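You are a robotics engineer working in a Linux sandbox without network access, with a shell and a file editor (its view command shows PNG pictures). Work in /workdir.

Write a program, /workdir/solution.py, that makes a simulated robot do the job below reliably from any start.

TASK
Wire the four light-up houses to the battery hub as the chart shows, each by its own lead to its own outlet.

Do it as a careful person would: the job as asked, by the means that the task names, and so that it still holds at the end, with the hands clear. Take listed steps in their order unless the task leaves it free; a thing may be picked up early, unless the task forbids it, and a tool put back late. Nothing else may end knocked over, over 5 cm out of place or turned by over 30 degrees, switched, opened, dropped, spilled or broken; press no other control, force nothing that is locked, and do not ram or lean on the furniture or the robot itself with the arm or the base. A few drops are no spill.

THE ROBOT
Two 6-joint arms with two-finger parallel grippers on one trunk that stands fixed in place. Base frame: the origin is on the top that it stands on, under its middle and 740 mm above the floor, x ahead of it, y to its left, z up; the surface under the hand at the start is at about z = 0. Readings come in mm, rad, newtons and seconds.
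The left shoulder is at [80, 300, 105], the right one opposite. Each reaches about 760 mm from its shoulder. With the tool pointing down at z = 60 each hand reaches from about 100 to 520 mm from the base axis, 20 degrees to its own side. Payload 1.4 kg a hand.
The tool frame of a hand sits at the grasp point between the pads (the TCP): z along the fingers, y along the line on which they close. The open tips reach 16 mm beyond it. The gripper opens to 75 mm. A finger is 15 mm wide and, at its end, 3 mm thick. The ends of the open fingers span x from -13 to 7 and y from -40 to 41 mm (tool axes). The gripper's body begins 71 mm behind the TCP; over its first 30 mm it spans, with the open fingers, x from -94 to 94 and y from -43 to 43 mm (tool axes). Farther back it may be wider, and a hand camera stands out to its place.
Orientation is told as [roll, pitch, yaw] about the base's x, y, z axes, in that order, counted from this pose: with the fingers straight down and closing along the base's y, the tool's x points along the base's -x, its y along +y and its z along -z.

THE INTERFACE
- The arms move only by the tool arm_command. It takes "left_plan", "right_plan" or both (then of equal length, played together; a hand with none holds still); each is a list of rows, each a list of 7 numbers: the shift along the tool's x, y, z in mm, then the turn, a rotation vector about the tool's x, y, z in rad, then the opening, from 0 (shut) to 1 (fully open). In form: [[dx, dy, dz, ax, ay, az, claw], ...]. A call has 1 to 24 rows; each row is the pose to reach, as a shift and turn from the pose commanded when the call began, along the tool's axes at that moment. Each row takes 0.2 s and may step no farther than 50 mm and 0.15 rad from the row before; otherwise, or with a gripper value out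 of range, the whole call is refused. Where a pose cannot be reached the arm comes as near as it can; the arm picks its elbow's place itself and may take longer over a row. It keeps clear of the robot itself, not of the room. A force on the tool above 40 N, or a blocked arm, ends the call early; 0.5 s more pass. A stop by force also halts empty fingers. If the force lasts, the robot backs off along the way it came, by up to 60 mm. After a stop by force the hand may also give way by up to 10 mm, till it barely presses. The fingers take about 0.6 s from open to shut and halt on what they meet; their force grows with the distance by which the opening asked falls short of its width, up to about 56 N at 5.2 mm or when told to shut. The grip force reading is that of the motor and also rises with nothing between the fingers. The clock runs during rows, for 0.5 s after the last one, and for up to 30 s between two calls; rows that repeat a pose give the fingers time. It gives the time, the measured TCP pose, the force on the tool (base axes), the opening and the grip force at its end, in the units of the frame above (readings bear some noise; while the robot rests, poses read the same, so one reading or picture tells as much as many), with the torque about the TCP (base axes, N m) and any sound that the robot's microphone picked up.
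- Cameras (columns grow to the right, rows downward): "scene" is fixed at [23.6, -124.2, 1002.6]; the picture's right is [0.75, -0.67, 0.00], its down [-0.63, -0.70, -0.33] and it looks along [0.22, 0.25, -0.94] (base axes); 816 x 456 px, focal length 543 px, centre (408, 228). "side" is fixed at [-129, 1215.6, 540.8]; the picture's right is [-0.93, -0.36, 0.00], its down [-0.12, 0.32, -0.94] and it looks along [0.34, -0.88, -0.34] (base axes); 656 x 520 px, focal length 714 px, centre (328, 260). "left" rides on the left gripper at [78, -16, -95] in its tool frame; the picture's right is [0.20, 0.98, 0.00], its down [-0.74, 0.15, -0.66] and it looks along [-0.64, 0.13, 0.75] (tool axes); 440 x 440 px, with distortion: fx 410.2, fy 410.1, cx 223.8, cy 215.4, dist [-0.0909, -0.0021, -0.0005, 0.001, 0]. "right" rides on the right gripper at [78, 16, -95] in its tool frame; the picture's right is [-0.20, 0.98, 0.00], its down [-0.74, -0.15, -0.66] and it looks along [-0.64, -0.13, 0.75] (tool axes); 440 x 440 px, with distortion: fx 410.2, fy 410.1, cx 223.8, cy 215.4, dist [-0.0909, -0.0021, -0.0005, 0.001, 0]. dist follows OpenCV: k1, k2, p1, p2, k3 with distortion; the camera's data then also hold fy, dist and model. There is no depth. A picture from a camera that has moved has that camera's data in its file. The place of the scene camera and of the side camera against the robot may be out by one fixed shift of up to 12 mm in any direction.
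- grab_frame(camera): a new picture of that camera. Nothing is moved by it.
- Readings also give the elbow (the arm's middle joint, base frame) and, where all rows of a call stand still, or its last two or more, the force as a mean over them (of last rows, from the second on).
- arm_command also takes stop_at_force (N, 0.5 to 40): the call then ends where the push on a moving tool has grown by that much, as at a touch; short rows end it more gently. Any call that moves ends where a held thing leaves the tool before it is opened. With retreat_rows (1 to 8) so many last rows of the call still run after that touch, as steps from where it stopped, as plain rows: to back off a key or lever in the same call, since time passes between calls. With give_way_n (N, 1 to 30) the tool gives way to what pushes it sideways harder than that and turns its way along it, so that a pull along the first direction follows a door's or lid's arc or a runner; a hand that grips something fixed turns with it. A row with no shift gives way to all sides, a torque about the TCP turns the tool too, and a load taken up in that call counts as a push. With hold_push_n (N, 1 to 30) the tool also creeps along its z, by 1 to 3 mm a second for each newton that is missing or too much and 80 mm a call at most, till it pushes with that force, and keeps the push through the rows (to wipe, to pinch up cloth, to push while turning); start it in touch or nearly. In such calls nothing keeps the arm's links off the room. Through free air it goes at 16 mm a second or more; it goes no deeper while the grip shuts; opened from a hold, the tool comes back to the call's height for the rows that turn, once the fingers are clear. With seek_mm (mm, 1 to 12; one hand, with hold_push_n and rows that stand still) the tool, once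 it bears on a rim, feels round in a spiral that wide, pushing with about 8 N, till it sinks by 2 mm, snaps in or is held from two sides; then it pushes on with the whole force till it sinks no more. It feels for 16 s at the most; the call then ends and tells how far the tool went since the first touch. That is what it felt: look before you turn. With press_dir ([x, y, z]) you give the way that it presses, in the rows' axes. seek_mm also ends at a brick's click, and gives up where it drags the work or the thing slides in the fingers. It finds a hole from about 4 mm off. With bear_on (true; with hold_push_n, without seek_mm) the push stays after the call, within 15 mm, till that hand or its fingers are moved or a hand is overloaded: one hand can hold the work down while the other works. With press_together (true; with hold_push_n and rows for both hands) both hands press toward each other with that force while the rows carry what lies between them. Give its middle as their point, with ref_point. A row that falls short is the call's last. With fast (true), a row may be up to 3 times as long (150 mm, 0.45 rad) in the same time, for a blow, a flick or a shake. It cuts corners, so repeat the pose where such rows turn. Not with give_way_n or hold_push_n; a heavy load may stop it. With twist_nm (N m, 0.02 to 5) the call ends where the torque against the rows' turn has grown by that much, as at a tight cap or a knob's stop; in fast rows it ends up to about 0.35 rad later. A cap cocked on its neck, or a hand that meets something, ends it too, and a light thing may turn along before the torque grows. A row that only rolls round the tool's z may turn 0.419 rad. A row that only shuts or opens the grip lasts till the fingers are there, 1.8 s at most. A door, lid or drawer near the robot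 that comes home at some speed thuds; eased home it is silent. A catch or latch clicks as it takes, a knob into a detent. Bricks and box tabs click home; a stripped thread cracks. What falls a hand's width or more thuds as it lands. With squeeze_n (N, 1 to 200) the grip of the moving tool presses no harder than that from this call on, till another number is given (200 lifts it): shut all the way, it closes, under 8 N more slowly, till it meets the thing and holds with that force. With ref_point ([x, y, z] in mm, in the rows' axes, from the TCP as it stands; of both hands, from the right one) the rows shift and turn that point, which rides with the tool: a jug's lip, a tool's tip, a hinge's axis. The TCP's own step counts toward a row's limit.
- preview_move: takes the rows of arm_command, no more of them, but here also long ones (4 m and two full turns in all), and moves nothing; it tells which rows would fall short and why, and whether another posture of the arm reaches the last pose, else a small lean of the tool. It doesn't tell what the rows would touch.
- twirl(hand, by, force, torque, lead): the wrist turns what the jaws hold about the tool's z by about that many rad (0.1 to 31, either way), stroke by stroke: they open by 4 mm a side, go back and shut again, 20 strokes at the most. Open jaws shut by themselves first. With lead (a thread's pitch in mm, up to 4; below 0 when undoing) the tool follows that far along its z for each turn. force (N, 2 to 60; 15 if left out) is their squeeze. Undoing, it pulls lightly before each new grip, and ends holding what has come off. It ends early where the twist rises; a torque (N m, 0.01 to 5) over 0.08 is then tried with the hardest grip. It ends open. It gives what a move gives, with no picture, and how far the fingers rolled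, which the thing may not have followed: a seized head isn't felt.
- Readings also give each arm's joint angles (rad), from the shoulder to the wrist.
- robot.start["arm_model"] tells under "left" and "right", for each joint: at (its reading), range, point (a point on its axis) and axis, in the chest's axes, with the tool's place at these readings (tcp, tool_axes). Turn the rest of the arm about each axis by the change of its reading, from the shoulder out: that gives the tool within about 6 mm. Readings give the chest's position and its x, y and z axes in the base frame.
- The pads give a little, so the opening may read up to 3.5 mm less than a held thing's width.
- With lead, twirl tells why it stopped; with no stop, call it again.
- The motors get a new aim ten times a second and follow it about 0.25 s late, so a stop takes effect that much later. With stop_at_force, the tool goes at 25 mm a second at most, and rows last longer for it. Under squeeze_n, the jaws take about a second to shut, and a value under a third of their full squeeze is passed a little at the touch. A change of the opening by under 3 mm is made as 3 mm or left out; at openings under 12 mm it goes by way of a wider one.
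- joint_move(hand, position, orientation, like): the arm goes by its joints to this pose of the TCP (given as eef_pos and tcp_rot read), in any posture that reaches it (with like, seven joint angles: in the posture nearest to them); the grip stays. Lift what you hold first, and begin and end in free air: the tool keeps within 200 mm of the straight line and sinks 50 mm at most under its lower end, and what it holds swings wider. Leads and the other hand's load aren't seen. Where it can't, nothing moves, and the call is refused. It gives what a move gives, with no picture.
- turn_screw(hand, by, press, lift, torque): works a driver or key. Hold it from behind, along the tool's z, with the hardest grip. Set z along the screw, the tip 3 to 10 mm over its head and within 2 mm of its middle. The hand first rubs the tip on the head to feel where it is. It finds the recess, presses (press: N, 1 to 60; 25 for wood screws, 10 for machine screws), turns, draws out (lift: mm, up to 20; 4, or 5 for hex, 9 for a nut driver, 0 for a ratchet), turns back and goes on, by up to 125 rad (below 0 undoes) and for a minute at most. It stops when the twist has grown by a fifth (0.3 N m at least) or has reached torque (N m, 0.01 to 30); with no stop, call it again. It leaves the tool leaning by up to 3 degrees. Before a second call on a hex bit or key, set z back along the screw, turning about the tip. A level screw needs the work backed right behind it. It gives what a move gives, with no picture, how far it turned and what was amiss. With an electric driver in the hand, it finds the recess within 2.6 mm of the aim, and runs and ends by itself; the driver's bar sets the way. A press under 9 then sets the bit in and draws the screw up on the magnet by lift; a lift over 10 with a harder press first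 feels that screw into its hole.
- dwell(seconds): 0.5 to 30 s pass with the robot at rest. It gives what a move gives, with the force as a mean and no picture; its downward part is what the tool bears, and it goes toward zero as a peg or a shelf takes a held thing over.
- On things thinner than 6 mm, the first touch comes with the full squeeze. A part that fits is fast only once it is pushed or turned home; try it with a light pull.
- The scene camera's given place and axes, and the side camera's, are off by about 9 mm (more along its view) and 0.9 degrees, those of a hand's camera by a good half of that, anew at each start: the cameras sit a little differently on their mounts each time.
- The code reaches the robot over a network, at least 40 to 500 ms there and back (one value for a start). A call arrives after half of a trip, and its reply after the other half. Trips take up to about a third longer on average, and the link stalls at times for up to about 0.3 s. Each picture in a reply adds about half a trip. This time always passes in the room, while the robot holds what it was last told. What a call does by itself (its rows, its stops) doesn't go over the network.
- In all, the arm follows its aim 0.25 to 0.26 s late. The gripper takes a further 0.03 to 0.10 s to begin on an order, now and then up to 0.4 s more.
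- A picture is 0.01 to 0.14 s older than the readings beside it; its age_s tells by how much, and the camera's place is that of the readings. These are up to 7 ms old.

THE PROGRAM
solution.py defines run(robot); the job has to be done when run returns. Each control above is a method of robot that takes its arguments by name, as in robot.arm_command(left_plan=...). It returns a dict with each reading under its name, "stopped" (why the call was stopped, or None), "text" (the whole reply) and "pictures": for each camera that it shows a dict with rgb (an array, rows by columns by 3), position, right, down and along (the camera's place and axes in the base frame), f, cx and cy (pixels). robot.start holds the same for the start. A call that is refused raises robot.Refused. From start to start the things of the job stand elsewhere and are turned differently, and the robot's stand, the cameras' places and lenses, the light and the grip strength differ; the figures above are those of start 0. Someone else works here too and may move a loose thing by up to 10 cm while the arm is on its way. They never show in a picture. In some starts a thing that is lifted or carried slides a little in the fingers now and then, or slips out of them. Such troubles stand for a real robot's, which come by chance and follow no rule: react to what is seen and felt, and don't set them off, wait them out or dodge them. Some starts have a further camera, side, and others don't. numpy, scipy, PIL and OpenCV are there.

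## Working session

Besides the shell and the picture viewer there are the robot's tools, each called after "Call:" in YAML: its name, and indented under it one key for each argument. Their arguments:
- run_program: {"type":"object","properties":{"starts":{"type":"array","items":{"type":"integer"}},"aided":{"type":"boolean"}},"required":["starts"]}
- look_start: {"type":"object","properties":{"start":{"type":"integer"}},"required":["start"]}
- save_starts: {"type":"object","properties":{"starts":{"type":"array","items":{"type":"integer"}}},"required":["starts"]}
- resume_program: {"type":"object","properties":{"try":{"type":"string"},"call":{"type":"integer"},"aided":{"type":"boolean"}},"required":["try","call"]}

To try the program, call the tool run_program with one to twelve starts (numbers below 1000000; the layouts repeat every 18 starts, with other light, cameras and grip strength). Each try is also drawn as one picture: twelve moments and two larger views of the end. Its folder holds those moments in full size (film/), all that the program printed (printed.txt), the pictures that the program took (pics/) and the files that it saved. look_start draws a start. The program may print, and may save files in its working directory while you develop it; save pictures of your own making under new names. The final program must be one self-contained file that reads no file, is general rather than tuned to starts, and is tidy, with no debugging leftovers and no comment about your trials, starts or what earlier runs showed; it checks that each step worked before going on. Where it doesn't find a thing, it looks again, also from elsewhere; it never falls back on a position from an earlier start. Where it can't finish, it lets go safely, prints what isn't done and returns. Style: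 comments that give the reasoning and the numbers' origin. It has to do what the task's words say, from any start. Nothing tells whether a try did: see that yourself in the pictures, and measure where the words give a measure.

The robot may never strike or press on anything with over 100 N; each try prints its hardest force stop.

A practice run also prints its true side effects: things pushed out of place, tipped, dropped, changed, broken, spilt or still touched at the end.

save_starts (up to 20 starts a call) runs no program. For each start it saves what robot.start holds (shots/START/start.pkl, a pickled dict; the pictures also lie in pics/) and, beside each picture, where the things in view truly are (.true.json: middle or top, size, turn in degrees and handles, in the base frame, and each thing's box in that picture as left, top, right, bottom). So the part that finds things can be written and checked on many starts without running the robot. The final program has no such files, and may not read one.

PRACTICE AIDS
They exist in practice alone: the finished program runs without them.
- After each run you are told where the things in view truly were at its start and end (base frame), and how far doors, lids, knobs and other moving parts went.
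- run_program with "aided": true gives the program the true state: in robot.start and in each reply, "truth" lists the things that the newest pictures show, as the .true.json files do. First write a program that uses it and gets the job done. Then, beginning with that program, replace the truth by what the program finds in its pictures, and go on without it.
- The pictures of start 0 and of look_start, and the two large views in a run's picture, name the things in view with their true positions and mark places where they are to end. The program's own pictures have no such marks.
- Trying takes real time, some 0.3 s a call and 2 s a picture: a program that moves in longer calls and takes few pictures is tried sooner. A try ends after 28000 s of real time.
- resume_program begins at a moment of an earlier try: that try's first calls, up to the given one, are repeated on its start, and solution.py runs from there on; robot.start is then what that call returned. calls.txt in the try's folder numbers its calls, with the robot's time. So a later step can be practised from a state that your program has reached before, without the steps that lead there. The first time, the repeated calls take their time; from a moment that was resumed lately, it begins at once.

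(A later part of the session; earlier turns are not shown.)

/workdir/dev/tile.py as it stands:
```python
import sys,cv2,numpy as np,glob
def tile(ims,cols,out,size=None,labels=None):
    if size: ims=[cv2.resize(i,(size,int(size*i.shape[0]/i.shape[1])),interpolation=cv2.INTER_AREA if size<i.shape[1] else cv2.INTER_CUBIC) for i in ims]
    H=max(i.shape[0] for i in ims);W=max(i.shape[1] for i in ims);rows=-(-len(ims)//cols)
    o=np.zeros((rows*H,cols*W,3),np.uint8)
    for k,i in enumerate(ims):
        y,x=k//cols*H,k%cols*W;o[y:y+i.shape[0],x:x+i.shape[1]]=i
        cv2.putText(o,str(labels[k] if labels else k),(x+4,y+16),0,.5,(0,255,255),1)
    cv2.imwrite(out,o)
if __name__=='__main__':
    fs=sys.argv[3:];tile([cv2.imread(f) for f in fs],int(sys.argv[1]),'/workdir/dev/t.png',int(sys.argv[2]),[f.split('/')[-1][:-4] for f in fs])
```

```bash
cd /workdir && cat parts/c_shapes.py parts/d_find.py
```

```text
# ---------------------------------------------------------------- the things' shapes
# All sizes were measured in hand-camera pictures, scaled by the plug's 15 mm.

def box(low, high):
    return np.array(list(itertools.product(*zip(low, high))), float)


def circle(centre, radius, count=16):
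    """Round the x axis, anticlockwise as seen from -x."""
    angle = np.arange(count) * 2 * np.pi / count
    return np.c_[np.zeros(count), -np.cos(angle), np.sin(angle)] * radius + centre


def rounded_box(half, radius):
    ways = np.array([w for w in itertools.product(range(4), repeat=3) if max(w) == 3], float)
    ways /= np.linalg.norm(ways, axis=1, keepdims=True)
    return np.vstack([signs * (np.array(half) - radius + radius * ways) for signs in box([-1] * 3, [1] * 3)])


# A plug's frame lies in the middle of its body, x along the pin.
PLUG_HALF, PLUG_FRONT, PIN_TIP = 7.5, 14.0, 23.0
PLUG_BODY = rounded_box((PLUG_FRONT, PLUG_HALF, PLUG_HALF), 3.1)
PLUG_PIN = np.vstack([circle(X * PLUG_FRONT, 2.6), circle(X * (PIN_TIP - 1.3), 2.6), circle(X * (PIN_TIP - 0.3), 2)])
PLUG_BOOT = np.vstack([circle(-X * PLUG_FRONT, 4.0), circle(-X * 23, 2.7)])
BODY, BOOT, PIN = range(3)


def plug_shape(colour):
    def shape(view, pose):
        boot, normal = silhouette(view, pose, PLUG_BOOT, 2, [PLUG_BODY])
        flank = boot[:, 0] > -22.5      # the cord goes on from the boot's end
        return [(*silhouette(view, pose, PLUG_BODY, 2.5, [PLUG_BOOT, PLUG_PIN]), leaving(colour)),
                (boot[flank], normal[flank], leaving(colour)),
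                (*silhouette(view, pose, PLUG_PIN, 1.5, [PLUG_BODY]), contrast)]
    return shape


def held_shape(colour, tool):
    """The outline of a plug's body between the fingers, but for what the pad
    on the camera's side hides (its face ends at x = 7 in the tool's frame)."""
    def shape(view, pose):
        points, normal = silhouette(view, pose, PLUG_BODY, 1.5, [PLUG_BOOT])
        eye, local = tool.inv().at(view.pose.p), (tool.inv() @ pose).at(points)
        share = np.clip((np.sign(eye[1]) * 6.3 - local[:, 1]) / (eye[1] - local[:, 1]), 0, 1)
        seen = (share == 0) | (local[:, 0] + share * (eye[0] - local[:, 0]) > 7.5)
        return [(points[seen], normal[seen], bounding(colour))]
    return shape


def finger_parts(width):
    """Both fingers in the tool's frame, each as a tip and a root: flat on the
    camera's side, wedge-shaped ahead and outside."""
    knee = [(7, 1, -11), (7, 7.6, -11), (-28.4, 0.8, -11), (-28.4, 3, -11)]
    tip = [(7, -0.1, 16), (7, 2.9, 16), (-2.8, -0.1, 16), (-10.7, 0.1, 10.8)]
    root = [(7, 22.8, -47.4), (1.8, 27.8, -54.7), (1.8, 2.7, -54.7), (-60, 1.7, -50), (-60, 8, -50)]
    return [(np.array(part + knee) + Y * width / 2) * [1, side, 1] for part in (tip, root) for side in (-1, 1)]


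FINGER_RAILS = box((-50, -100, -80), (8, 100, -66))


def finger_shape(width):
    parts = finger_parts(width)

    def shape(view, pose):
        groups = []
        for k, part in enumerate(parts):
            points, normal = silhouette(view, pose, part, 2, [parts[(k + 2) % 4]])
            groups.append((points[points[:, 2] > -32], -normal[points[:, 2] > -32], darker))
        return groups
    return shape


# The digits printed on the hub and the chart, 100 high: x, y of their outlines.
DIGITS = {
    1: [[36, 0, 36, 15, 13, 15, 13, 100, -5, 100, -30, 84, -30, 68, -6, 83, -6, 15, -31, 15, -31, 0]],
    2: [[35, 0, 35, 16, -12, 16, -4, 26, 23, 50, 31, 63, 33, 71, 32, 82, 29, 89, 21, 96, 9, 101, -10, 101,
         -21, 96, -29, 89, -35, 73, -14, 72, -10, 82, 0, 86, 10, 82, 13, 71, 7, 60, -19, 36, -31, 22,
         -35, 14, -35, 0]],
    3: [[29, 9, 35, 23, 34, 34, 27, 46, 11, 51, 23, 56, 30, 64, 33, 75, 30, 86, 24, 94, 13, 100, -6, 101,
         -18, 98, -30, 89, -35, 74, -15, 73, -12, 81, -5, 85, 3, 85, 9, 82, 12, 74, 11, 67, 5, 60, -11, 59,
         -11, 43, 1, 42, 10, 39, 14, 33, 14, 25, 9, 17, 0, 15, -12, 18, -17, 29, -37, 27, -35, 19, -29, 8,
         -15, 0, 5, -1, 23, 4]],
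    4: [[26, 20, 40, 20, 40, 35, 26, 35, 26, 100, 4, 100, -38, 35, -38, 20, 7, 20, 7, 0, 26, 0],
        [7, 35, -22, 35, 8, 82]],
}


def digit_outlines(digit, foot, up):
    """A digit that stands on foot and reads from -x; up is as long as it is high."""
    outlines = [np.reshape(outline, (-1, 2)) / 100 for outline in DIGITS[digit]]
    return [foot - np.outer(o[:, 0], Y * norm(up)) + np.outer(o[:, 1], up) for o in outlines]


def digit_edges(digit, foot, up):
    return [s for o in digit_outlines(digit, foot, up) for s in loop(o, np.cross(-Y, up) / norm(up))]


# The frames of the hub and the houses lie on the table under the middle of the
# face with the sockets; x points into that face.
SOCKET_Z, FIXTURE_TOP = 32.0, 50.0
OUTLET_GAP, HUB_HALF, HUB_DEPTH = 40.0, 84.0, 68.0
PLINTH_HALF, PLINTH_DEPTH = 42.0, 84.0
FRONT_X, FRONT_HALF, EAVES_Z, RIDGE_Z = 49.8, 35.0, 112.0, 147.0


def outlet(number):
    return np.array([0, (2.5 - number) * OUTLET_GAP, SOCKET_Z])


HUB_LINES = [
    Lines([s for n in DIGITS for s in digit_edges(n, outlet(n) + [0, 0.3, -28.4], Z * 13.6)]),
    Lines([s for n in DIGITS for s in digit_edges(n, outlet(n) + [4.3, 0.1, 18], X * 28.9)], gap=3),
    Lines([s for n in DIGITS for s in loop(circle(outlet(n), 3.55, 24), -X)], thin_line)]


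def hub_shape(view, pose):
    """The small digits, the large ones on top and the outlets' rings."""
    return [lines(view, pose) for lines in HUB_LINES]


def on_front(*corners):
    return [(FRONT_X, y, z) for y, z in corners]


PLINTH = box((0, -PLINTH_HALF, 1.5), (PLINTH_DEPTH, PLINTH_HALF, FIXTURE_TOP - 0.15))
HOUSE_LINES = [
    Lines(loop(circle(Z * SOCKET_Z, 3.3, 24)[::-1], -X), gap=0.8),
    Lines([(*on_front((-FRONT_HALF, 49.85), (FRONT_HALF, 49.85)), Z)], gap=2.5),
    Lines(loop(on_front((-7.7, 50), (7.7, 50), (7.7, 83.1), (-7.7, 83.1)), -X)[1:]
          + loop(on_front((7.4, 102), (-7.4, 102), (-7.4, 116.6), (7.4, 116.6)), -X), gap=2.5)]


def house_shape(view, pose):
    """The socket, the foot of the house's front, its door and window, and the plinth."""
    points, normal = silhouette(view, pose, PLINTH, 4)
    near = points[:, 0] < 30     # farther back, neighbours and the chart lie behind it
    return [lines(view, pose) for lines in HOUSE_LINES] + [(points[near], normal[near], darker)]

# ---------------------------------------------------------------- finding things

def find_camera(picture, mount, width):
    """Where a hand's camera truly sits on the tool, from the fingers' outline.
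    It may be 20 mm off along its view and 15 mm (44 px) across."""
    view, stated, shape = View(picture, Pose()), mount.inv(), finger_shape(width)
    tries = []
    for depth in range(-24, 25, 4):
        pose = stated.moved(stated.p / norm(stated.p) * depth)
        score, shift = slide(view, shape, pose, 48)
        tries.append((score, pose.moved(np.r_[shift, 0] / view.scale(pose.p))))
    tries.sort(key=lambda t: -t[0])
    doubt = spread_of([4, 4, 8, 0.007, 0.007, 0.007])
    best = max((fit_shape(view, shape, stated, doubt, (8, 6, 4, 3, 2, 2), pose) for _, pose in tries[:3]),
               key=lambda fit: fit.support)
    return best.pose.inv() if best.support > 0.65 else None


def plug_score(view, colour, pose, shifts):
    """For each shift in pixels, how well the colour fills a plug at this pose:
    1 if it lies all inside the outline and along the cord, and nowhere round."""
    like, step = view.likeness(colour), 1.5 * view.scale(pose.p)
    groups = plug_shape(colour)(view, pose)
    points, normal = (np.concatenate([g[k] for g in groups[:PIN]]) for k in (0, 1))
    uv = view.project(pose.at(points))
    ends = view.project(pose.at(np.outer([-20, -24, -28, -32, 20, 24, 28, 32], X)))
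    inside = np.vstack([uv - step * normal, np.repeat(ends[:4], 2, axis=0)]) + shifts[:, None]
    outside = np.vstack([uv + step * normal, np.repeat(ends[4:], 2, axis=0)]) + shifts[:, None]
    seen = sample(view.free, inside) * sample(view.free, outside)
    # What is hidden counts as a poor match.
    return (seen * (sample(like, inside) - sample(like, outside)) + 0.25 * (1 - seen)).mean(axis=1)


def find_plugs(view, colour):
    """The plugs of this colour that lie on the table, as fits."""
    mask = (view.likeness(colour) * view.free > 0.5).astype(np.uint8)
    thick = cv2.GaussianBlur(cv2.distanceTransform(cv2.morphologyEx(mask, cv2.MORPH_CLOSE, np.ones((3, 3))),
                                                   cv2.DIST_L2, 5), (0, 0), 1.5)
    rows, cols = np.nonzero((thick >= cv2.dilate(thick, np.ones((7, 7)))) & (thick > 3))
    grid = np.array(list(itertools.product(range(-6, 7, 2), repeat=2)), float)
    fits, tried = [], []
    for k in np.argsort(-thick[rows, cols]):
        uv = np.array([cols[k], rows[k]], float)
        place = view.on_level(uv, PLUG_HALF)
        scale = view.scale(place)
        # A cord is 1.8 mm thick from its middle, a plug 7.5 to 11.
        if (scale < 0.9 or not 3.5 < thick[rows[k], cols[k]] / scale < 14 or place[0] > 560
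                or any(norm(place - other) < 12 for other in tried)):
            continue
        tried.append(place)
        tries = []
        for heading in np.arange(24) * np.pi / 12:
            scores = plug_score(view, colour, level(place, heading), grid * scale)
            tries.append((scores.max(), level(view.on_level(uv + grid[scores.argmax()] * scale, PLUG_HALF), heading)))
        tries.sort(key=lambda t: -t[0])
        if tries[0][0] < 0.35:
            continue
        best = None
        for _, pose in tries[:4]:
            fit = fit_plug(view, colour, pose)
            if best is None or fit.rating > best.rating:
                best = fit
        if best.rating > 0.5 and all(norm(best.pose.p - f.pose.p) > 12 for f in fits):
            fits.append(best)
    return fits


def fit_plug(view, colour, guess):
    reach = max(3, round(2.5 * view.scale(guess.p)))
    fit = fit_shape(view, plug_shape(colour), guess, spread_of([12, 12, 6, 0.05, 0.05, 0.2]), (reach, reach, 3, 2, 2))
    fit.rating = (fit.support + plug_score(view, colour, fit.pose, np.zeros((1, 2)))[0]) / 2
    return fit
```

```bash
cd /workdir && cat parts/e_arm.py dev/x_common.py dev/x_grasp3.py dev/lib.py dev/build.py
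```

```text
# ---------------------------------------------------------------- the arms

class Trouble(Exception):
    """A step did not work; it may be tried again."""


class Kinematics:
    """The six real joints of an arm (the model's third is a dummy)."""
    USED = [0, 1, 3, 4, 5, 6]

    def __init__(self, start, side):
        model = start["arm_model"][side]
        chest = Pose(start["chest position"], Rotation.from_matrix(np.array(start["chest axes"]).T).as_matrix())
        self.home, self.range = (np.array(model[k])[self.USED] for k in ("at", "range"))
        self.points = chest.at(np.array(model["point"])[self.USED])
        self.axes = np.array(model["axis"])[self.USED] @ chest.R.T
        self.axes /= np.linalg.norm(self.axes, axis=1, keepdims=True)
        self.tool = chest @ Pose(model["tcp"], Rotation.from_matrix(np.array(model["tool_axes"]).T).as_matrix())
        self.base = self.points[0] * [1, 1, 0]

    def forward(self, q):
        """The tool's pose and its Jacobian."""
        link, points, axes = Pose(), [], []
        for point, axis, angle in zip(self.points, self.axes, q - self.home):
            points.append(link.at(point))
            axes.append(link.R @ axis)
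            turn = rot(axis * angle)
            link = link @ Pose(point - turn @ point, turn)
        tool = link @ self.tool
        return tool, np.vstack([np.cross(axes, tool.p - np.array(points)).T, np.array(axes).T])

    def solve(self, goal, q=None):
        """Joint angles for a pose, and how far (rad) they keep from the joints'
        ends and from a stretched elbow; below 0 if it is out of reach."""
        if q is None:
            q = self.home.copy()
            out = goal.p - self.base
            bearing = np.arctan2(out[1], out[0])
            q[0] += (bearing - np.arctan2(*(self.tool.p - self.base)[1::-1])) * self.axes[0, 2]
            q[5] += wrap(np.arctan2(-goal.R[0, 1], goal.R[1, 1]) - bearing) * self.axes[5, 2]
        for _ in range(25):
            tool, jacobian = self.forward(q)
            miss = np.r_[(goal.p - tool.p) / 200, rotvec(goal.R @ tool.R.T)]
            if abs(miss).max() < 5e-5:
                # The elbow is straight at 2.9 rad.
                return q, min((q - self.range[:, 0]).min(), (self.range[:, 1] - q).min(), 2.6 - q[2])
            jacobian[:3] /= 200
            step = np.linalg.solve(jacobian.T @ jacobian + 2e-4 * np.eye(6), jacobian.T @ miss)
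            q = q + step * min(1, 0.4 / abs(step).max())
        return q, -1.0


class Arm:
    """Moves one arm. Its joints are springs with dry friction: each stops short
    of its aim by a lag that depends on the way it turns. The aim is led by that
    lag, and the lag is learnt from the readings as the arm goes."""
    # Measured by turning each joint to and fro, and by pressing on a plinth.
    LAG = np.array([[-8, -24, -20, -16, -14, -15], [8, 18, 14, 16, 14, 15]]) / 1000
    STIFFNESS = np.array([80, 80, 80, 10, 10, 10]) * 1000.0     # N mm / rad

    def __init__(self, robot, side):
        self.robot, self.side, self.reading = robot, side, robot.start
        self.kin = Kinematics(robot.start, side)
        self.lag = self.LAG.copy()
        self.aim = self.tool()          # the pose last commanded
        self.opening = 75.0
        self.mount = self.tool().inv() @ camera_pose(robot.start["pictures"][side])
        self.eye = find_camera(robot.start["pictures"][side], self.mount, float(self.read("grip_width")))

    def read(self, name):
        return np.array(self.reading[f"{self.side}_{name}"], float)

    def tool(self):
        return Pose(self.read("eef_pos"), Rotation.from_euler("xyz", self.read("tcp_rot")).as_matrix() @ TOOL_DOWN)

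    def joints(self, pose=None):
        return self.kin.solve(pose or self.tool(), self.read("joint angles")[self.kin.USED])[0]

    def play(self, aims, opening=None, **options):
        """Sends these aims as rows, with more between where a step is too long."""
        self.opening = self.opening if opening is None else opening
        rows, last = [], self.aim
        for aim in aims:
            count = int(max(norm(aim.p - last.p) / 48, norm(rotvec(aim.R @ last.R.T)) / 0.14)) + 1
            rows += [last.toward(aim, (k + 1) / count) for k in range(count)]
            last = aim
        for first in range(0, len(rows), 24):
            part = rows[first:first + 24]
            steps = [self.aim.inv() @ aim for aim in part]
            plan = [[float(v) for v in (*s.p, *rotvec(s.R), self.opening / 75)] for s in steps]
            self.reading = self.robot.arm_command(**{f"{self.side}_plan": plan}, **options)
            self.aim = part[-1]
            short = [k for k in self.reading if k.startswith(f"{self.side} hand")]
            if self.reading["stopped"] or short:
                self.aim = self.tool()
                raise Trouble(f"the {self.side} arm was held up: {self.reading['stopped'] or self.reading[short[0]]}")

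    def lead(self, turn):
        """How far ahead to aim each joint for this turn; a joint that is to stay
        is aimed at the middle of its slack, where it does not creep."""
        way = np.where(abs(turn) > 0.0008, np.sign(turn), 0)
        return self.lag.mean(axis=0) + 0.9 * way * (self.lag[1] - self.lag[0]) / 2

    def route(self, goal, speed, straight):
        """Joint angles row by row from here to the goal, easing in and out."""
        tool, q = self.tool(), self.joints()
        end, room = self.kin.solve(goal, q if straight else None)
        if room < 0.02:
            raise Trouble(f"out of the {self.side} arm's reach")
        # A radian counts as the 250 mm from the wrist to the fingertips.
        length = max(norm(goal.p - tool.p), 250 * abs(end - q).max())
        count = int(np.ceil(max(1.5 * length / (0.2 * speed), 0.55 * length ** 0.5)))
        route = [q]
        for k in range(1, count + 1):
            share = (1 - np.cos(np.pi * k / count)) / 2
            if straight:
                step, room = self.kin.solve(tool.toward(goal, share), route[-1])
                if room < 0:
                    raise Trouble(f"the way is out of the {self.side} arm's reach")
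            route.append(step if straight else q + share * (end - q))
        return np.array(route)

    def move(self, goal, speed=200, straight=True, opening=None, learn=True):
        route = self.route(goal, speed, straight)
        turns = [route[min(k + 2, len(route) - 1)] - route[max(k - 3, 0)] for k in range(1, len(route))]
        if norm(route[-1] - route[0]) < 0.15:
            turns = [route[-1] - route[0]] * len(turns)
        low, high = self.kin.range.T
        aims = [np.clip(q + self.lead(turn), low + 0.01, high - 0.01) for q, turn in zip(route[1:], turns)]
        self.play([self.kin.forward(q)[0] for q in aims + aims[-1:]], opening)
        if learn:
            lags = (aims[-1] - self.joints() - 0.1 * self.lag.mean(axis=0)) / 0.9
            for joint in np.flatnonzero(abs(turns[-1]) > 0.0008):
                way = int(turns[-1][joint] > 0)
                usual = self.LAG[way, joint]
                self.lag[way, joint] += 0.6 * (np.clip(lags[joint], usual - 0.02, usual + 0.02) - self.lag[way, joint])

    def look(self):
        """A picture from this hand; view.tool is the tool's pose at that moment."""
        picture = self.robot.grab_frame(camera=self.side)["pictures"][self.side]
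        tool = camera_pose(picture) @ self.mount.inv()
        view = View(picture, tool @ self.eye)
        view.tool = tool
        view.hide([tool.at(part) for part in finger_parts(float(self.read("grip_width"))) + [FINGER_RAILS]], 2)
        return view
import pickle
np.set_printoptions(suppress=True,precision=1,linewidth=200)
def hand_pose(p,heading,tilt): return Pose(p,rot(Z*heading)@rot(-Y*tilt)@TOOL_DOWN)
def grip_on(plug,tilt=.5): return level(plug.p,plug.heading)@hand_pose([-7.5,0,13.5],0,tilt)
def show(p): return f"{p.p} {np.degrees(rotvec(p.R))}"
def truth_of(robot,colour):
    r=robot.grab_frame(camera='scene');return [(t['centre'],t['yaw'],t['tilt']) for t in r.get('truth',[]) if t['name']==colour+' plug']
VIEWS=[]
def look(a,tag):
    v=a.look();VIEWS.append((tag,v.rgb.clip(0,255).astype(np.uint8),v.pose.p,v.pose.R,v.tool.p,v.tool.R,v.f,v.c,v.dist,float(a.read('grip_width'))));pickle.dump(VIEWS,open('views.pkl','wb'));return v
def search(view,shape,guess):
    tries=[]
    for z in (-12,0,12):
        for h in (-.07,0,.07):
            pose=level(guess.p,guess.heading+h);c=pose.at([0,0,SOCKET_Z]);ray=(c-view.pose.p)/norm(c-view.pose.p);pose=pose.moved(ray*z)
            s,d=slide(view,shape,pose,50,2);tries.append((s,pose.moved(view.pose.R[:,:2]@d/view.scale(c+ray*z))))
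    tries.sort(key=lambda t:-t[0])
    return max((fit_shape(view,shape,p,spread_of([20,20,20,.06,.06,.1]),(10,8,6,4,3,2,2)) for _,p in tries[:3]),key=lambda f:f.support)
def in_hand(v,colour,held):
    free=v.free.copy();v.free[2:-2,2:-2]=1
    f=fit_shape(v,held_shape(colour,v.tool),v.tool@held,spread_of([2,.15,2,.03,.04,.015],(v.tool@held).R),(6,4,3,2,2));v.free=free
    return f
def run(robot):
    a=Arm(robot,'left')
    T=robot.start['truth'];key=int(sum(t['centre'][1] for t in T if 'plug' in t['name']))
    colour='white' if key%2 else 'blue';hub=key%2==0
    c=min((np.array(t['centre']) for t in T if t['name']==colour+' plug'),key=lambda c:c[0])
    a.move(hand_pose([340,293,140],0,.1))
    plug=level(c,-1.6);nom=grip_on(Pose()).inv()
    for h,tilt,op in ((60,.25,60),(24,.5,34),(0,.5,34)):
        a.move(grip_on(plug,tilt).moved(Z*h),straight=h<50,opening=op,speed=200 if h else 40)
        if h==0: a.move(grip_on(plug,tilt),speed=20)
        v=look(a,f'over{h}');fs=find_plugs(v,colour)
        if fs: plug=min(fs,key=lambda f:norm(f.pose.p-plug.p)).pose
    a.play([a.aim]*5,0)
    v=look(a,'shut');held=v.tool.inv()@plug;held=nom@Pose((nom.inv()@held).p*[1,0,1])
    f=in_hand(v,colour,held);held=held0=v.tool.inv()@f.pose;print(colour,'held',show(nom.inv()@held),round(f.support,2),f.count)
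    a.move(a.tool().moved(Z*50))
    house=level([420,0 if hub else 300,0],0);shape=hub_shape if hub else house_shape;sock=outlet(2) if hub else Z*32
    def measure(tag,first=False):
        nonlocal held,house
        v=look(a,tag);f=Fit(v.tool@held)
        v.hide([f.pose.at(PLUG_BODY),f.pose.at(PLUG_PIN),f.pose.at(PLUG_BOOT)],3)
        g=search(v,shape,house) if first else fit_shape(v,shape,house,spread_of([3,3,3,.02,.02,.02]),(8,6,4,3,2,2))
        if g.support<.8: g=search(v,shape,house)
        house=g.pose
        tip=(house.inv()@f.pose@Pose(X*PIN_TIP)).moved(-sock)
        return tip
    def align(off,first=False):
        for gap,up in ((50,15),(20,0))*first+((6,0),)*5:
            a.move(house@Pose(sock+[-PIN_TIP-gap,0,up]+off)@held.inv(),speed=200 if gap>40 else 50);tip=measure(f'gap{gap}',gap>40)
            if gap==6 and norm((tip.p-off)[1:])<.7: break
    def push(H,q0,depth,F,off):
        goal=H@Pose(sock+[-PIN_TIP+depth,0,0]+off)@held.inv();q=a.joints(goal);tool,J=a.kin.forward(q);f=H.R[:,0]*F
        bend=J.T@np.r_[f,np.cross(H.at(sock)-tool.p,f)]/a.STIFFNESS;aim=q+bend+a.lead(q-q0);A=a.kin.forward(aim)[0]
        try: a.play([a.aim.toward(A,s) for s in (.25,.5,.75,1,1)]);ok=True
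        except Trouble as e: print(e);ok=False
        return ok,aim,A
    O=np.zeros(3);align(O,True);q0=a.joints();H=house
    for depth,F in ((-1,0),(3,2),(8,7)): push(H,q0,depth,F,O)
    print(measure('in').p)
    def aim(F):
        goal=H@Pose(sock+[-PIN_TIP+9,0,0])@held.inv();q=a.joints(goal);tool,J=a.kin.forward(q);f=H.R[:,0]*F
        return a.kin.forward(q+J.T@np.r_[f,np.cross(H.at(sock)-tool.p,f)]/a.STIFFNESS+a.lead(q-q0))[0]
    def trial(name,Fs,**k):
        t0=a.reading['clock']
        try: a.play([aim(F) for F in Fs],**k);e=''
        except Trouble as x: e=str(x)[25:90]
        print(name,'t',round(a.reading['clock']-t0,1),'force',a.read('force'),e,measure(name).p,[l for l in a.reading['text'].split('\n') if 'ound' in l or 'lick' in l])
        try: a.play([aim(4)]*2)
        except Trouble as x: print('  relax',str(x)[25:90])
    trial('hold14',[8,12]+[14]*20)
    trial('updown22',[8,12,16,19,22,22,18,14,10,6])
    trial('updown30',[8,12,16,20,24,27,30,30,25,20,15,10,6])
    trial('hold22',[8,12,16,19]+[22]*18)
    trial('ramp',list(np.arange(8,32,1.)))
    trial('end26',[8,12,16,20,23,26])
    trial('end30',[8,12,16,20,24,27,30])
    trial('end35',[9,14,19,24,29,34])
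    print(truth_of(robot,colour));print(a.reading['text'])
import glob,json,pickle,sys,os,time
for f in sorted(glob.glob('/workdir/parts/*.py')): exec(compile(open(f).read(),f,'exec'))
sys.path.insert(0,'/workdir/dev')
from tile import tile
np.set_printoptions(suppress=True,precision=2,linewidth=170)
def loadpic(f):
    j=json.load(open(f[:-4]+'.json'));j['rgb']=cv2.imread(f)[...,::-1].copy();return j
def tool_of(r,side): return Pose(r[side+'_eef_pos'],Rotation.from_euler('xyz',r[side+'_tcp_rot']).as_matrix()@TOOL_DOWN)
def draw(view,items,z=2,crop=None,mask=True):
    im=np.clip(view.rgb,0,255).astype(np.uint8)[...,::-1].copy()
    if mask: im[(view.free<.5)&(cv2.dilate(view.free,np.ones((3,3)))>.5)]=(255,128,0)
    pts=[]
    for shape,pose in items:
        f=find_edges(view,shape(view,pose),pose,2)
        if f is None: continue
        P,n,t,tr,g=f;uv=view.project(pose.at(P));pts+=list(zip(uv,(tr>.5)&(abs(((uv-t)*n).sum(1))<1)))
    lo=np.zeros(2,int)
    if crop and pts:
        U=np.array([p[0] for p in pts]);lo=np.maximum(U.min(0)-crop,0).astype(int);hi=(U.max(0)+crop).astype(int);im=im[lo[1]:hi[1],lo[0]:hi[0]]
    im=cv2.resize(im,None,fx=z,fy=z,interpolation=cv2.INTER_CUBIC)
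    for q,o in pts: cv2.circle(im,tuple(((q-lo+.5)*z).astype(int).tolist()),1,(0,255,0) if o else (255,0,255),-1)
    return im
def joint_cal(items,make,params,free,iters=4,reach=2.5):
    """items: [view,pose,extra]; refine poses and the shape's parameters together"""
    for it in range(iters):
        H=np.zeros((len(free),len(free)));b=np.zeros(len(free));sup=[]
        for item in items:
            v,pose,ex=item;sh=make(ex,**params);fit=fit_shape(v,sh,pose,spread_of([50,50,50,.1,.1,.1]),(reach,2));item[1]=pose=fit.pose;sup.append(fit.support)
            P,n,t,tr,g=find_edges(v,sh(v,pose),pose,reach);W=pose.at(P);uv=v.project(W);m=((uv-t)*n).sum(1)
            G=np.stack([((v.project(W+.1*e)-uv)*n).sum(1)/.1 for e in (X,Y,Z)],1);G=np.c_[G,np.cross(W-pose.p,G)]
            D=[]
            for k in free:
                g2=make(ex,**dict(params,**{k:params[k]+.1}))(v,pose);d=np.zeros(len(P))
                for gi,(P2,n2,_) in enumerate(g2):
                    s=g==gi
                    if not s.any() or not len(P2): continue
                    u2=v.project(pose.at(P2));j=(np.linalg.norm(uv[s][:,None]-u2,axis=2)+20*(1-n[s]@n2.T)).argmin(1)
                    d[s]=np.clip(((u2[j]-uv[s])*(n[s]+n2[j])/2).sum(1)/.1,-8,8)
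                D.append(d)
            D=np.array(D).T;w=tr/(1+(m/.6)**2);A=G.T@(G*w[:,None])+np.diag([1e-4]*3+[50]*3);B=G.T@(D*w[:,None]);Ai=np.linalg.inv(A)
            H+=D.T@(D*w[:,None])-B.T@Ai@B;b+=D.T@(w*m)-B.T@Ai@(G.T@(w*m))
        st=-np.linalg.solve(H+np.eye(len(free))*.5,b)
        for k,s in zip(free,st): params[k]=round(float(params[k]+np.clip(s,-1,1)),2)
        print(params,'support',np.round(np.mean(sup),3),np.round(np.min(sup),2))
    return params
def load_run(pattern,tag=None):
    out=[]
    for f in sorted(glob.glob('/workdir/runs/'+pattern+'/pics.pkl')):
        for p in pickle.load(open(f,'rb')):
            p['run']=f.split('/')[-2]
            if tag is None or p['tag']==tag: out.append(p)
    return out
EYES={}
def view_of(p):
    key=(p['run'],p['side']);mount=Pose(*p['mount'])
    if key not in EYES:
        EYES[key]=find_camera(loadpic(f'/workdir/runs/{key[0]}/pics/000_{key[1]}.png'),mount,75.)
        if EYES[key] is None:
            q=[q for q in load_run(p['run'],'finger') if q['side']==p['side']][0];EYES[key]=find_camera(q,mount,q['width']);print('start picture failed',key)
    tool=camera_pose(p)@mount.inv();v=View(p,tool@EYES[key]);v.tool=tool;v.width=p['width']
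    v.hide([tool.at(q) for q in finger_parts(v.width)+[FINGER_RAILS]],2)
    return v
COL=['red','yellow','blue','white']
def load_views(run):
    out=[]
    for tag,rgb,cp,cR,tp,tR,f,c,dist,w in pickle.load(open(f'/workdir/runs/{run}/views.pkl','rb')):
        v=View(dict(rgb=rgb,f=f[0],fy=f[1],cx=c[0]+.5,cy=c[1]+.5,dist=dist),Pose(cp,cR));v.tool=Pose(tp,tR);v.width=w;v.tag=tag
        v.hide([v.tool.at(q) for q in finger_parts(w)+[FINGER_RAILS]],2);out.append(v)
    return out
def sheet(run,cols=4,pick=None,size=None):
    V=load_views(run);V=V if pick is None else [V[i] for i in pick]
    tile([v.rgb.clip(0,255).astype(np.uint8)[...,::-1].copy() for v in V],cols,'/workdir/dev/t.png',size,[v.tag for v in V])
import glob,sys
s=''.join(open(f).read() for f in sorted(glob.glob('/workdir/parts/*.py')))
for f in sys.argv[1:]: s+='\n\n'+open(f).read()
open('/workdir/solution.py','w').write(s.rstrip()+'\n')
```

```bash
cd /workdir && ls shots/0 shots/0/pics start0/pics && cat shots/0/pics/*scene*.true.json | head -c 3500; cat dev/tile.py; cat dev/cal7.py
```

```text
shots/0:
pics
start.pkl

shots/0/pics:
000_left.json
000_left.png
000_left.true.json
000_right.json
000_right.png
000_right.true.json
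000_scene.json
000_scene.png
000_scene.true.json
000_side.json
000_side.png
000_side.true.json

start0/pics:
000_left.json
000_left.png
000_right.json
000_right.png
000_scene.json
000_scene.png
000_side.json
000_side.png
{"time_s": 0.0, "things": [{"name": "yellow lead", "centre": [343.0, -20.0, 4.0], "corners": [[327.0, 85.0, 8.0], [275.0, 92.0, 8.0], [360.0, -118.0, 5.0], [396.0, -105.0, 5.0]], "top_z": 8.0, "box": [426, 230, 547, 300]}, {"name": "yellow plug", "centre": [265.0, 111.0, 8.0], "size": [15.0, 15.0, 46.0], "yaw": 140.0, "tilt": 90, "foot_top_z": [0.0, 15.0], "box": [403, 234, 426, 247]}, {"name": "yellow plug", "centre": [318.0, 104.0, 8.0], "size": [15.0, 15.0, 46.0], "yaw": -110.0, "tilt": 90, "foot_top_z": [0.0, 15.0], "box": [426, 220, 449, 233]}, {"name": "white lead", "centre": [290.0, 341.0, 2.0], "corners": [[272.0, 436.0, 2.0], [234.0, 423.0, 2.0], [324.0, 219.0, 8.0], [357.0, 253.0, 8.0]], "top_z": 8.0, "box": [304, 127, 401, 183]}, {"name": "white plug", "centre": [333.0, 200.0, 8.0], "size": [15.0, 15.0, 46.0], "yaw": -78.0, "tilt": 90, "foot_top_z": [0.0, 15.0], "box": [399, 180, 421, 193]}, {"name": "white plug", "centre": [366.0, 233.0, 8.0], "size": [15.0, 15.0, 46.0], "yaw": -62.0, "tilt": 90, "foot_top_z": [0.0, 15.0], "box": [400, 159, 422, 172]}, {"name": "red lead", "centre": [363.0, -56.0, 3.0], "corners": [[356.0, 65.0, 8.0], [333.0, -151.0, 2.0], [370.0, -156.0, 2.0], [397.0, 54.0, 8.0]], "top_z": 8.0, "box": [466, 220, 555, 323]}, {"name": "red plug", "centre": [356.0, 86.0, 8.0], "size": [15.0, 15.0, 46.0], "yaw": -89.0, "tilt": 89, "foot_top_z": [0.0, 16.0], "box": [450, 212, 468, 229]}, {"name": "red plug", "centre": [398.0, 75.0, 8.0], "size": [15.0, 15.0, 46.0], "yaw": 49.0, "tilt": 90, "foot_top_z": [0.0, 15.0], "box": [470,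 202, 487, 221]}, {"name": "blue lead", "centre": [162.0, 408.0, 2.0], "corners": [[137.0, 505.0, 2.0], [101.0, 489.0, 2.0], [201.0, 288.0, 8.0], [232.0, 322.0, 8.0]], "top_z": 8.0, "box": [228, 141, 330, 197]}, {"name": "blue plug", "centre": [210.0, 269.0, 8.0], "size": [15.0, 15.0, 46.0], "yaw": -66.0, "tilt": 90, "foot_top_z": [0.0, 15.0], "box": [328, 194, 351, 207]}, {"name": "blue plug", "centre": [242.0, 303.0, 8.0], "size": [15.0, 15.0, 46.0], "yaw": -69.0, "tilt": 90, "foot_top_z": [0.0, 15.0], "box": [330, 172, 352, 185]}, {"name": "tall turned pedestal", "centre": [405.0, -255.0, 36.0], "size": [38.0, 38.0, 71.0], "yaw": 0.0, "tilt": 0, "foot_top_z": [0.0, 71.0], "box": [597, 323, 631, 350]}, {"name": "gold deer", "centre": [410.0, -342.0, 28.0], "size": [41.0, 14.0, 56.0], "yaw": -95.0, "tilt": 0, "foot_top_z": [0.0, 56.0], "box": [645, 362, 661, 384]}, {"name": "short turned pedestal", "centre": [330.0, -265.0, 26.0], "size": [38.0, 38.0, 51.0], "yaw": 0.0, "tilt": 0, "foot_top_z": [0.0, 51.0], "box": [573, 358, 602, 383]}, {"name": "short turned pedestal", "centre": [330.0, -342.0, 26.0], "size": [38.0, 38.0, 51.0], "yaw": 0.0, "tilt": 0, "foot_top_z": [0.0, 51.0]}]}import sys,cv2,numpy as np,glob
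def tile(ims,cols,out,size=None,labels=None):
    if size: ims=[cv2.resize(i,(size,int(size*i.shape[0]/i.shape[1])),interpolation=cv2.INTER_AREA if size<i.shape[1] else cv2.INTER_CUBIC) for i in ims]
    H=max(i.shape[0] for i in ims);W=max(i.shape[1] for i in ims);rows=-(-len(ims)//cols)
    o=np.zeros((rows*H,cols*W,3),np.uint8)
    for k,i in enumerate(ims):
        y,x=k//cols*H,k%cols*W;o[y:y+i.shape[0],x:x+i.shape[1]]=i
        cv2.putText(o,str(labels[k] if labels else k),(x+4,y+16),0,.5,(0,255,255),1)
    cv2.imwrite(out,o)
if __name__=='__main__':
    fs=sys.argv[3:];tile([cv2.imread(f) for f in fs],int(sys.argv[1]),'/workdir/dev/t.png',int(sys.argv[2]),[f.split('/')[-1][:-4] for f in fs])
exec(open('/workdir/dev/lib.py').read())
def search(view,shape,ys):
    tries=[]
    for y in ys:
      for z in (-14,0,14):
        for h in (-.2,-.1,0,.1,.2):
            pose=level([440,y,0],h);c=pose.at([0,0,SOCKET_Z]);ray=(c-view.pose.p)/norm(c-view.pose.p);pose=pose.moved(ray*z)
            s,d=slide(view,shape,pose,50,2);tries.append((s,pose.moved(view.pose.R[:,:2]@d/view.scale(c+ray*z))))
    tries.sort(key=lambda t:-t[0]);out=[];seen=[]
    for s,pose in tries[:25]:
        if s<.2 or sum(norm(pose.p-q)<30 for q in seen)>=3: continue
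        seen.append(pose.p);f=fit_shape(view,shape,pose,spread_of([20,20,20,.06,.06,.1]),(10,8,6,4,3,2,2));f.s=s;out.append(f)
    out.sort(key=lambda f:-f.support*min(f.count,150));res=[]
    for f in out:
        if all(norm(f.pose.p-g.pose.p)>50 for g in res) and f.support>.3: res.append(f)
    return res
if __name__=='__main__':
    ims=[];keep=[]
    for p in load_run('008*','row'):
        v=view_of(p);t=time.time();its=[];row=[];ys=v.tool.p[1]+np.array([-80,-40,0,40,80])
        for name,sh in (('hub',hub_shape),('house',house_shape)):
            for f in search(v,sh,ys):
                its.append((sh,f.pose));keep.append((name,v,f));row.append(f"{name} s{f.s:.2f} {f.support:.2f} n{f.count} {np.round(f.pose.p).astype(int)} {np.degrees(rotvec(f.pose.R)).round()}")
        print(p['run'][-1],p['side'][0],round(time.time()-t,1),*row,sep=' | ');ims.append(draw(v,its,1))
    tile(ims[:12],4,'dev/t.png');pickle.dump(keep,open('/tmp/fix.pkl','wb'))
```

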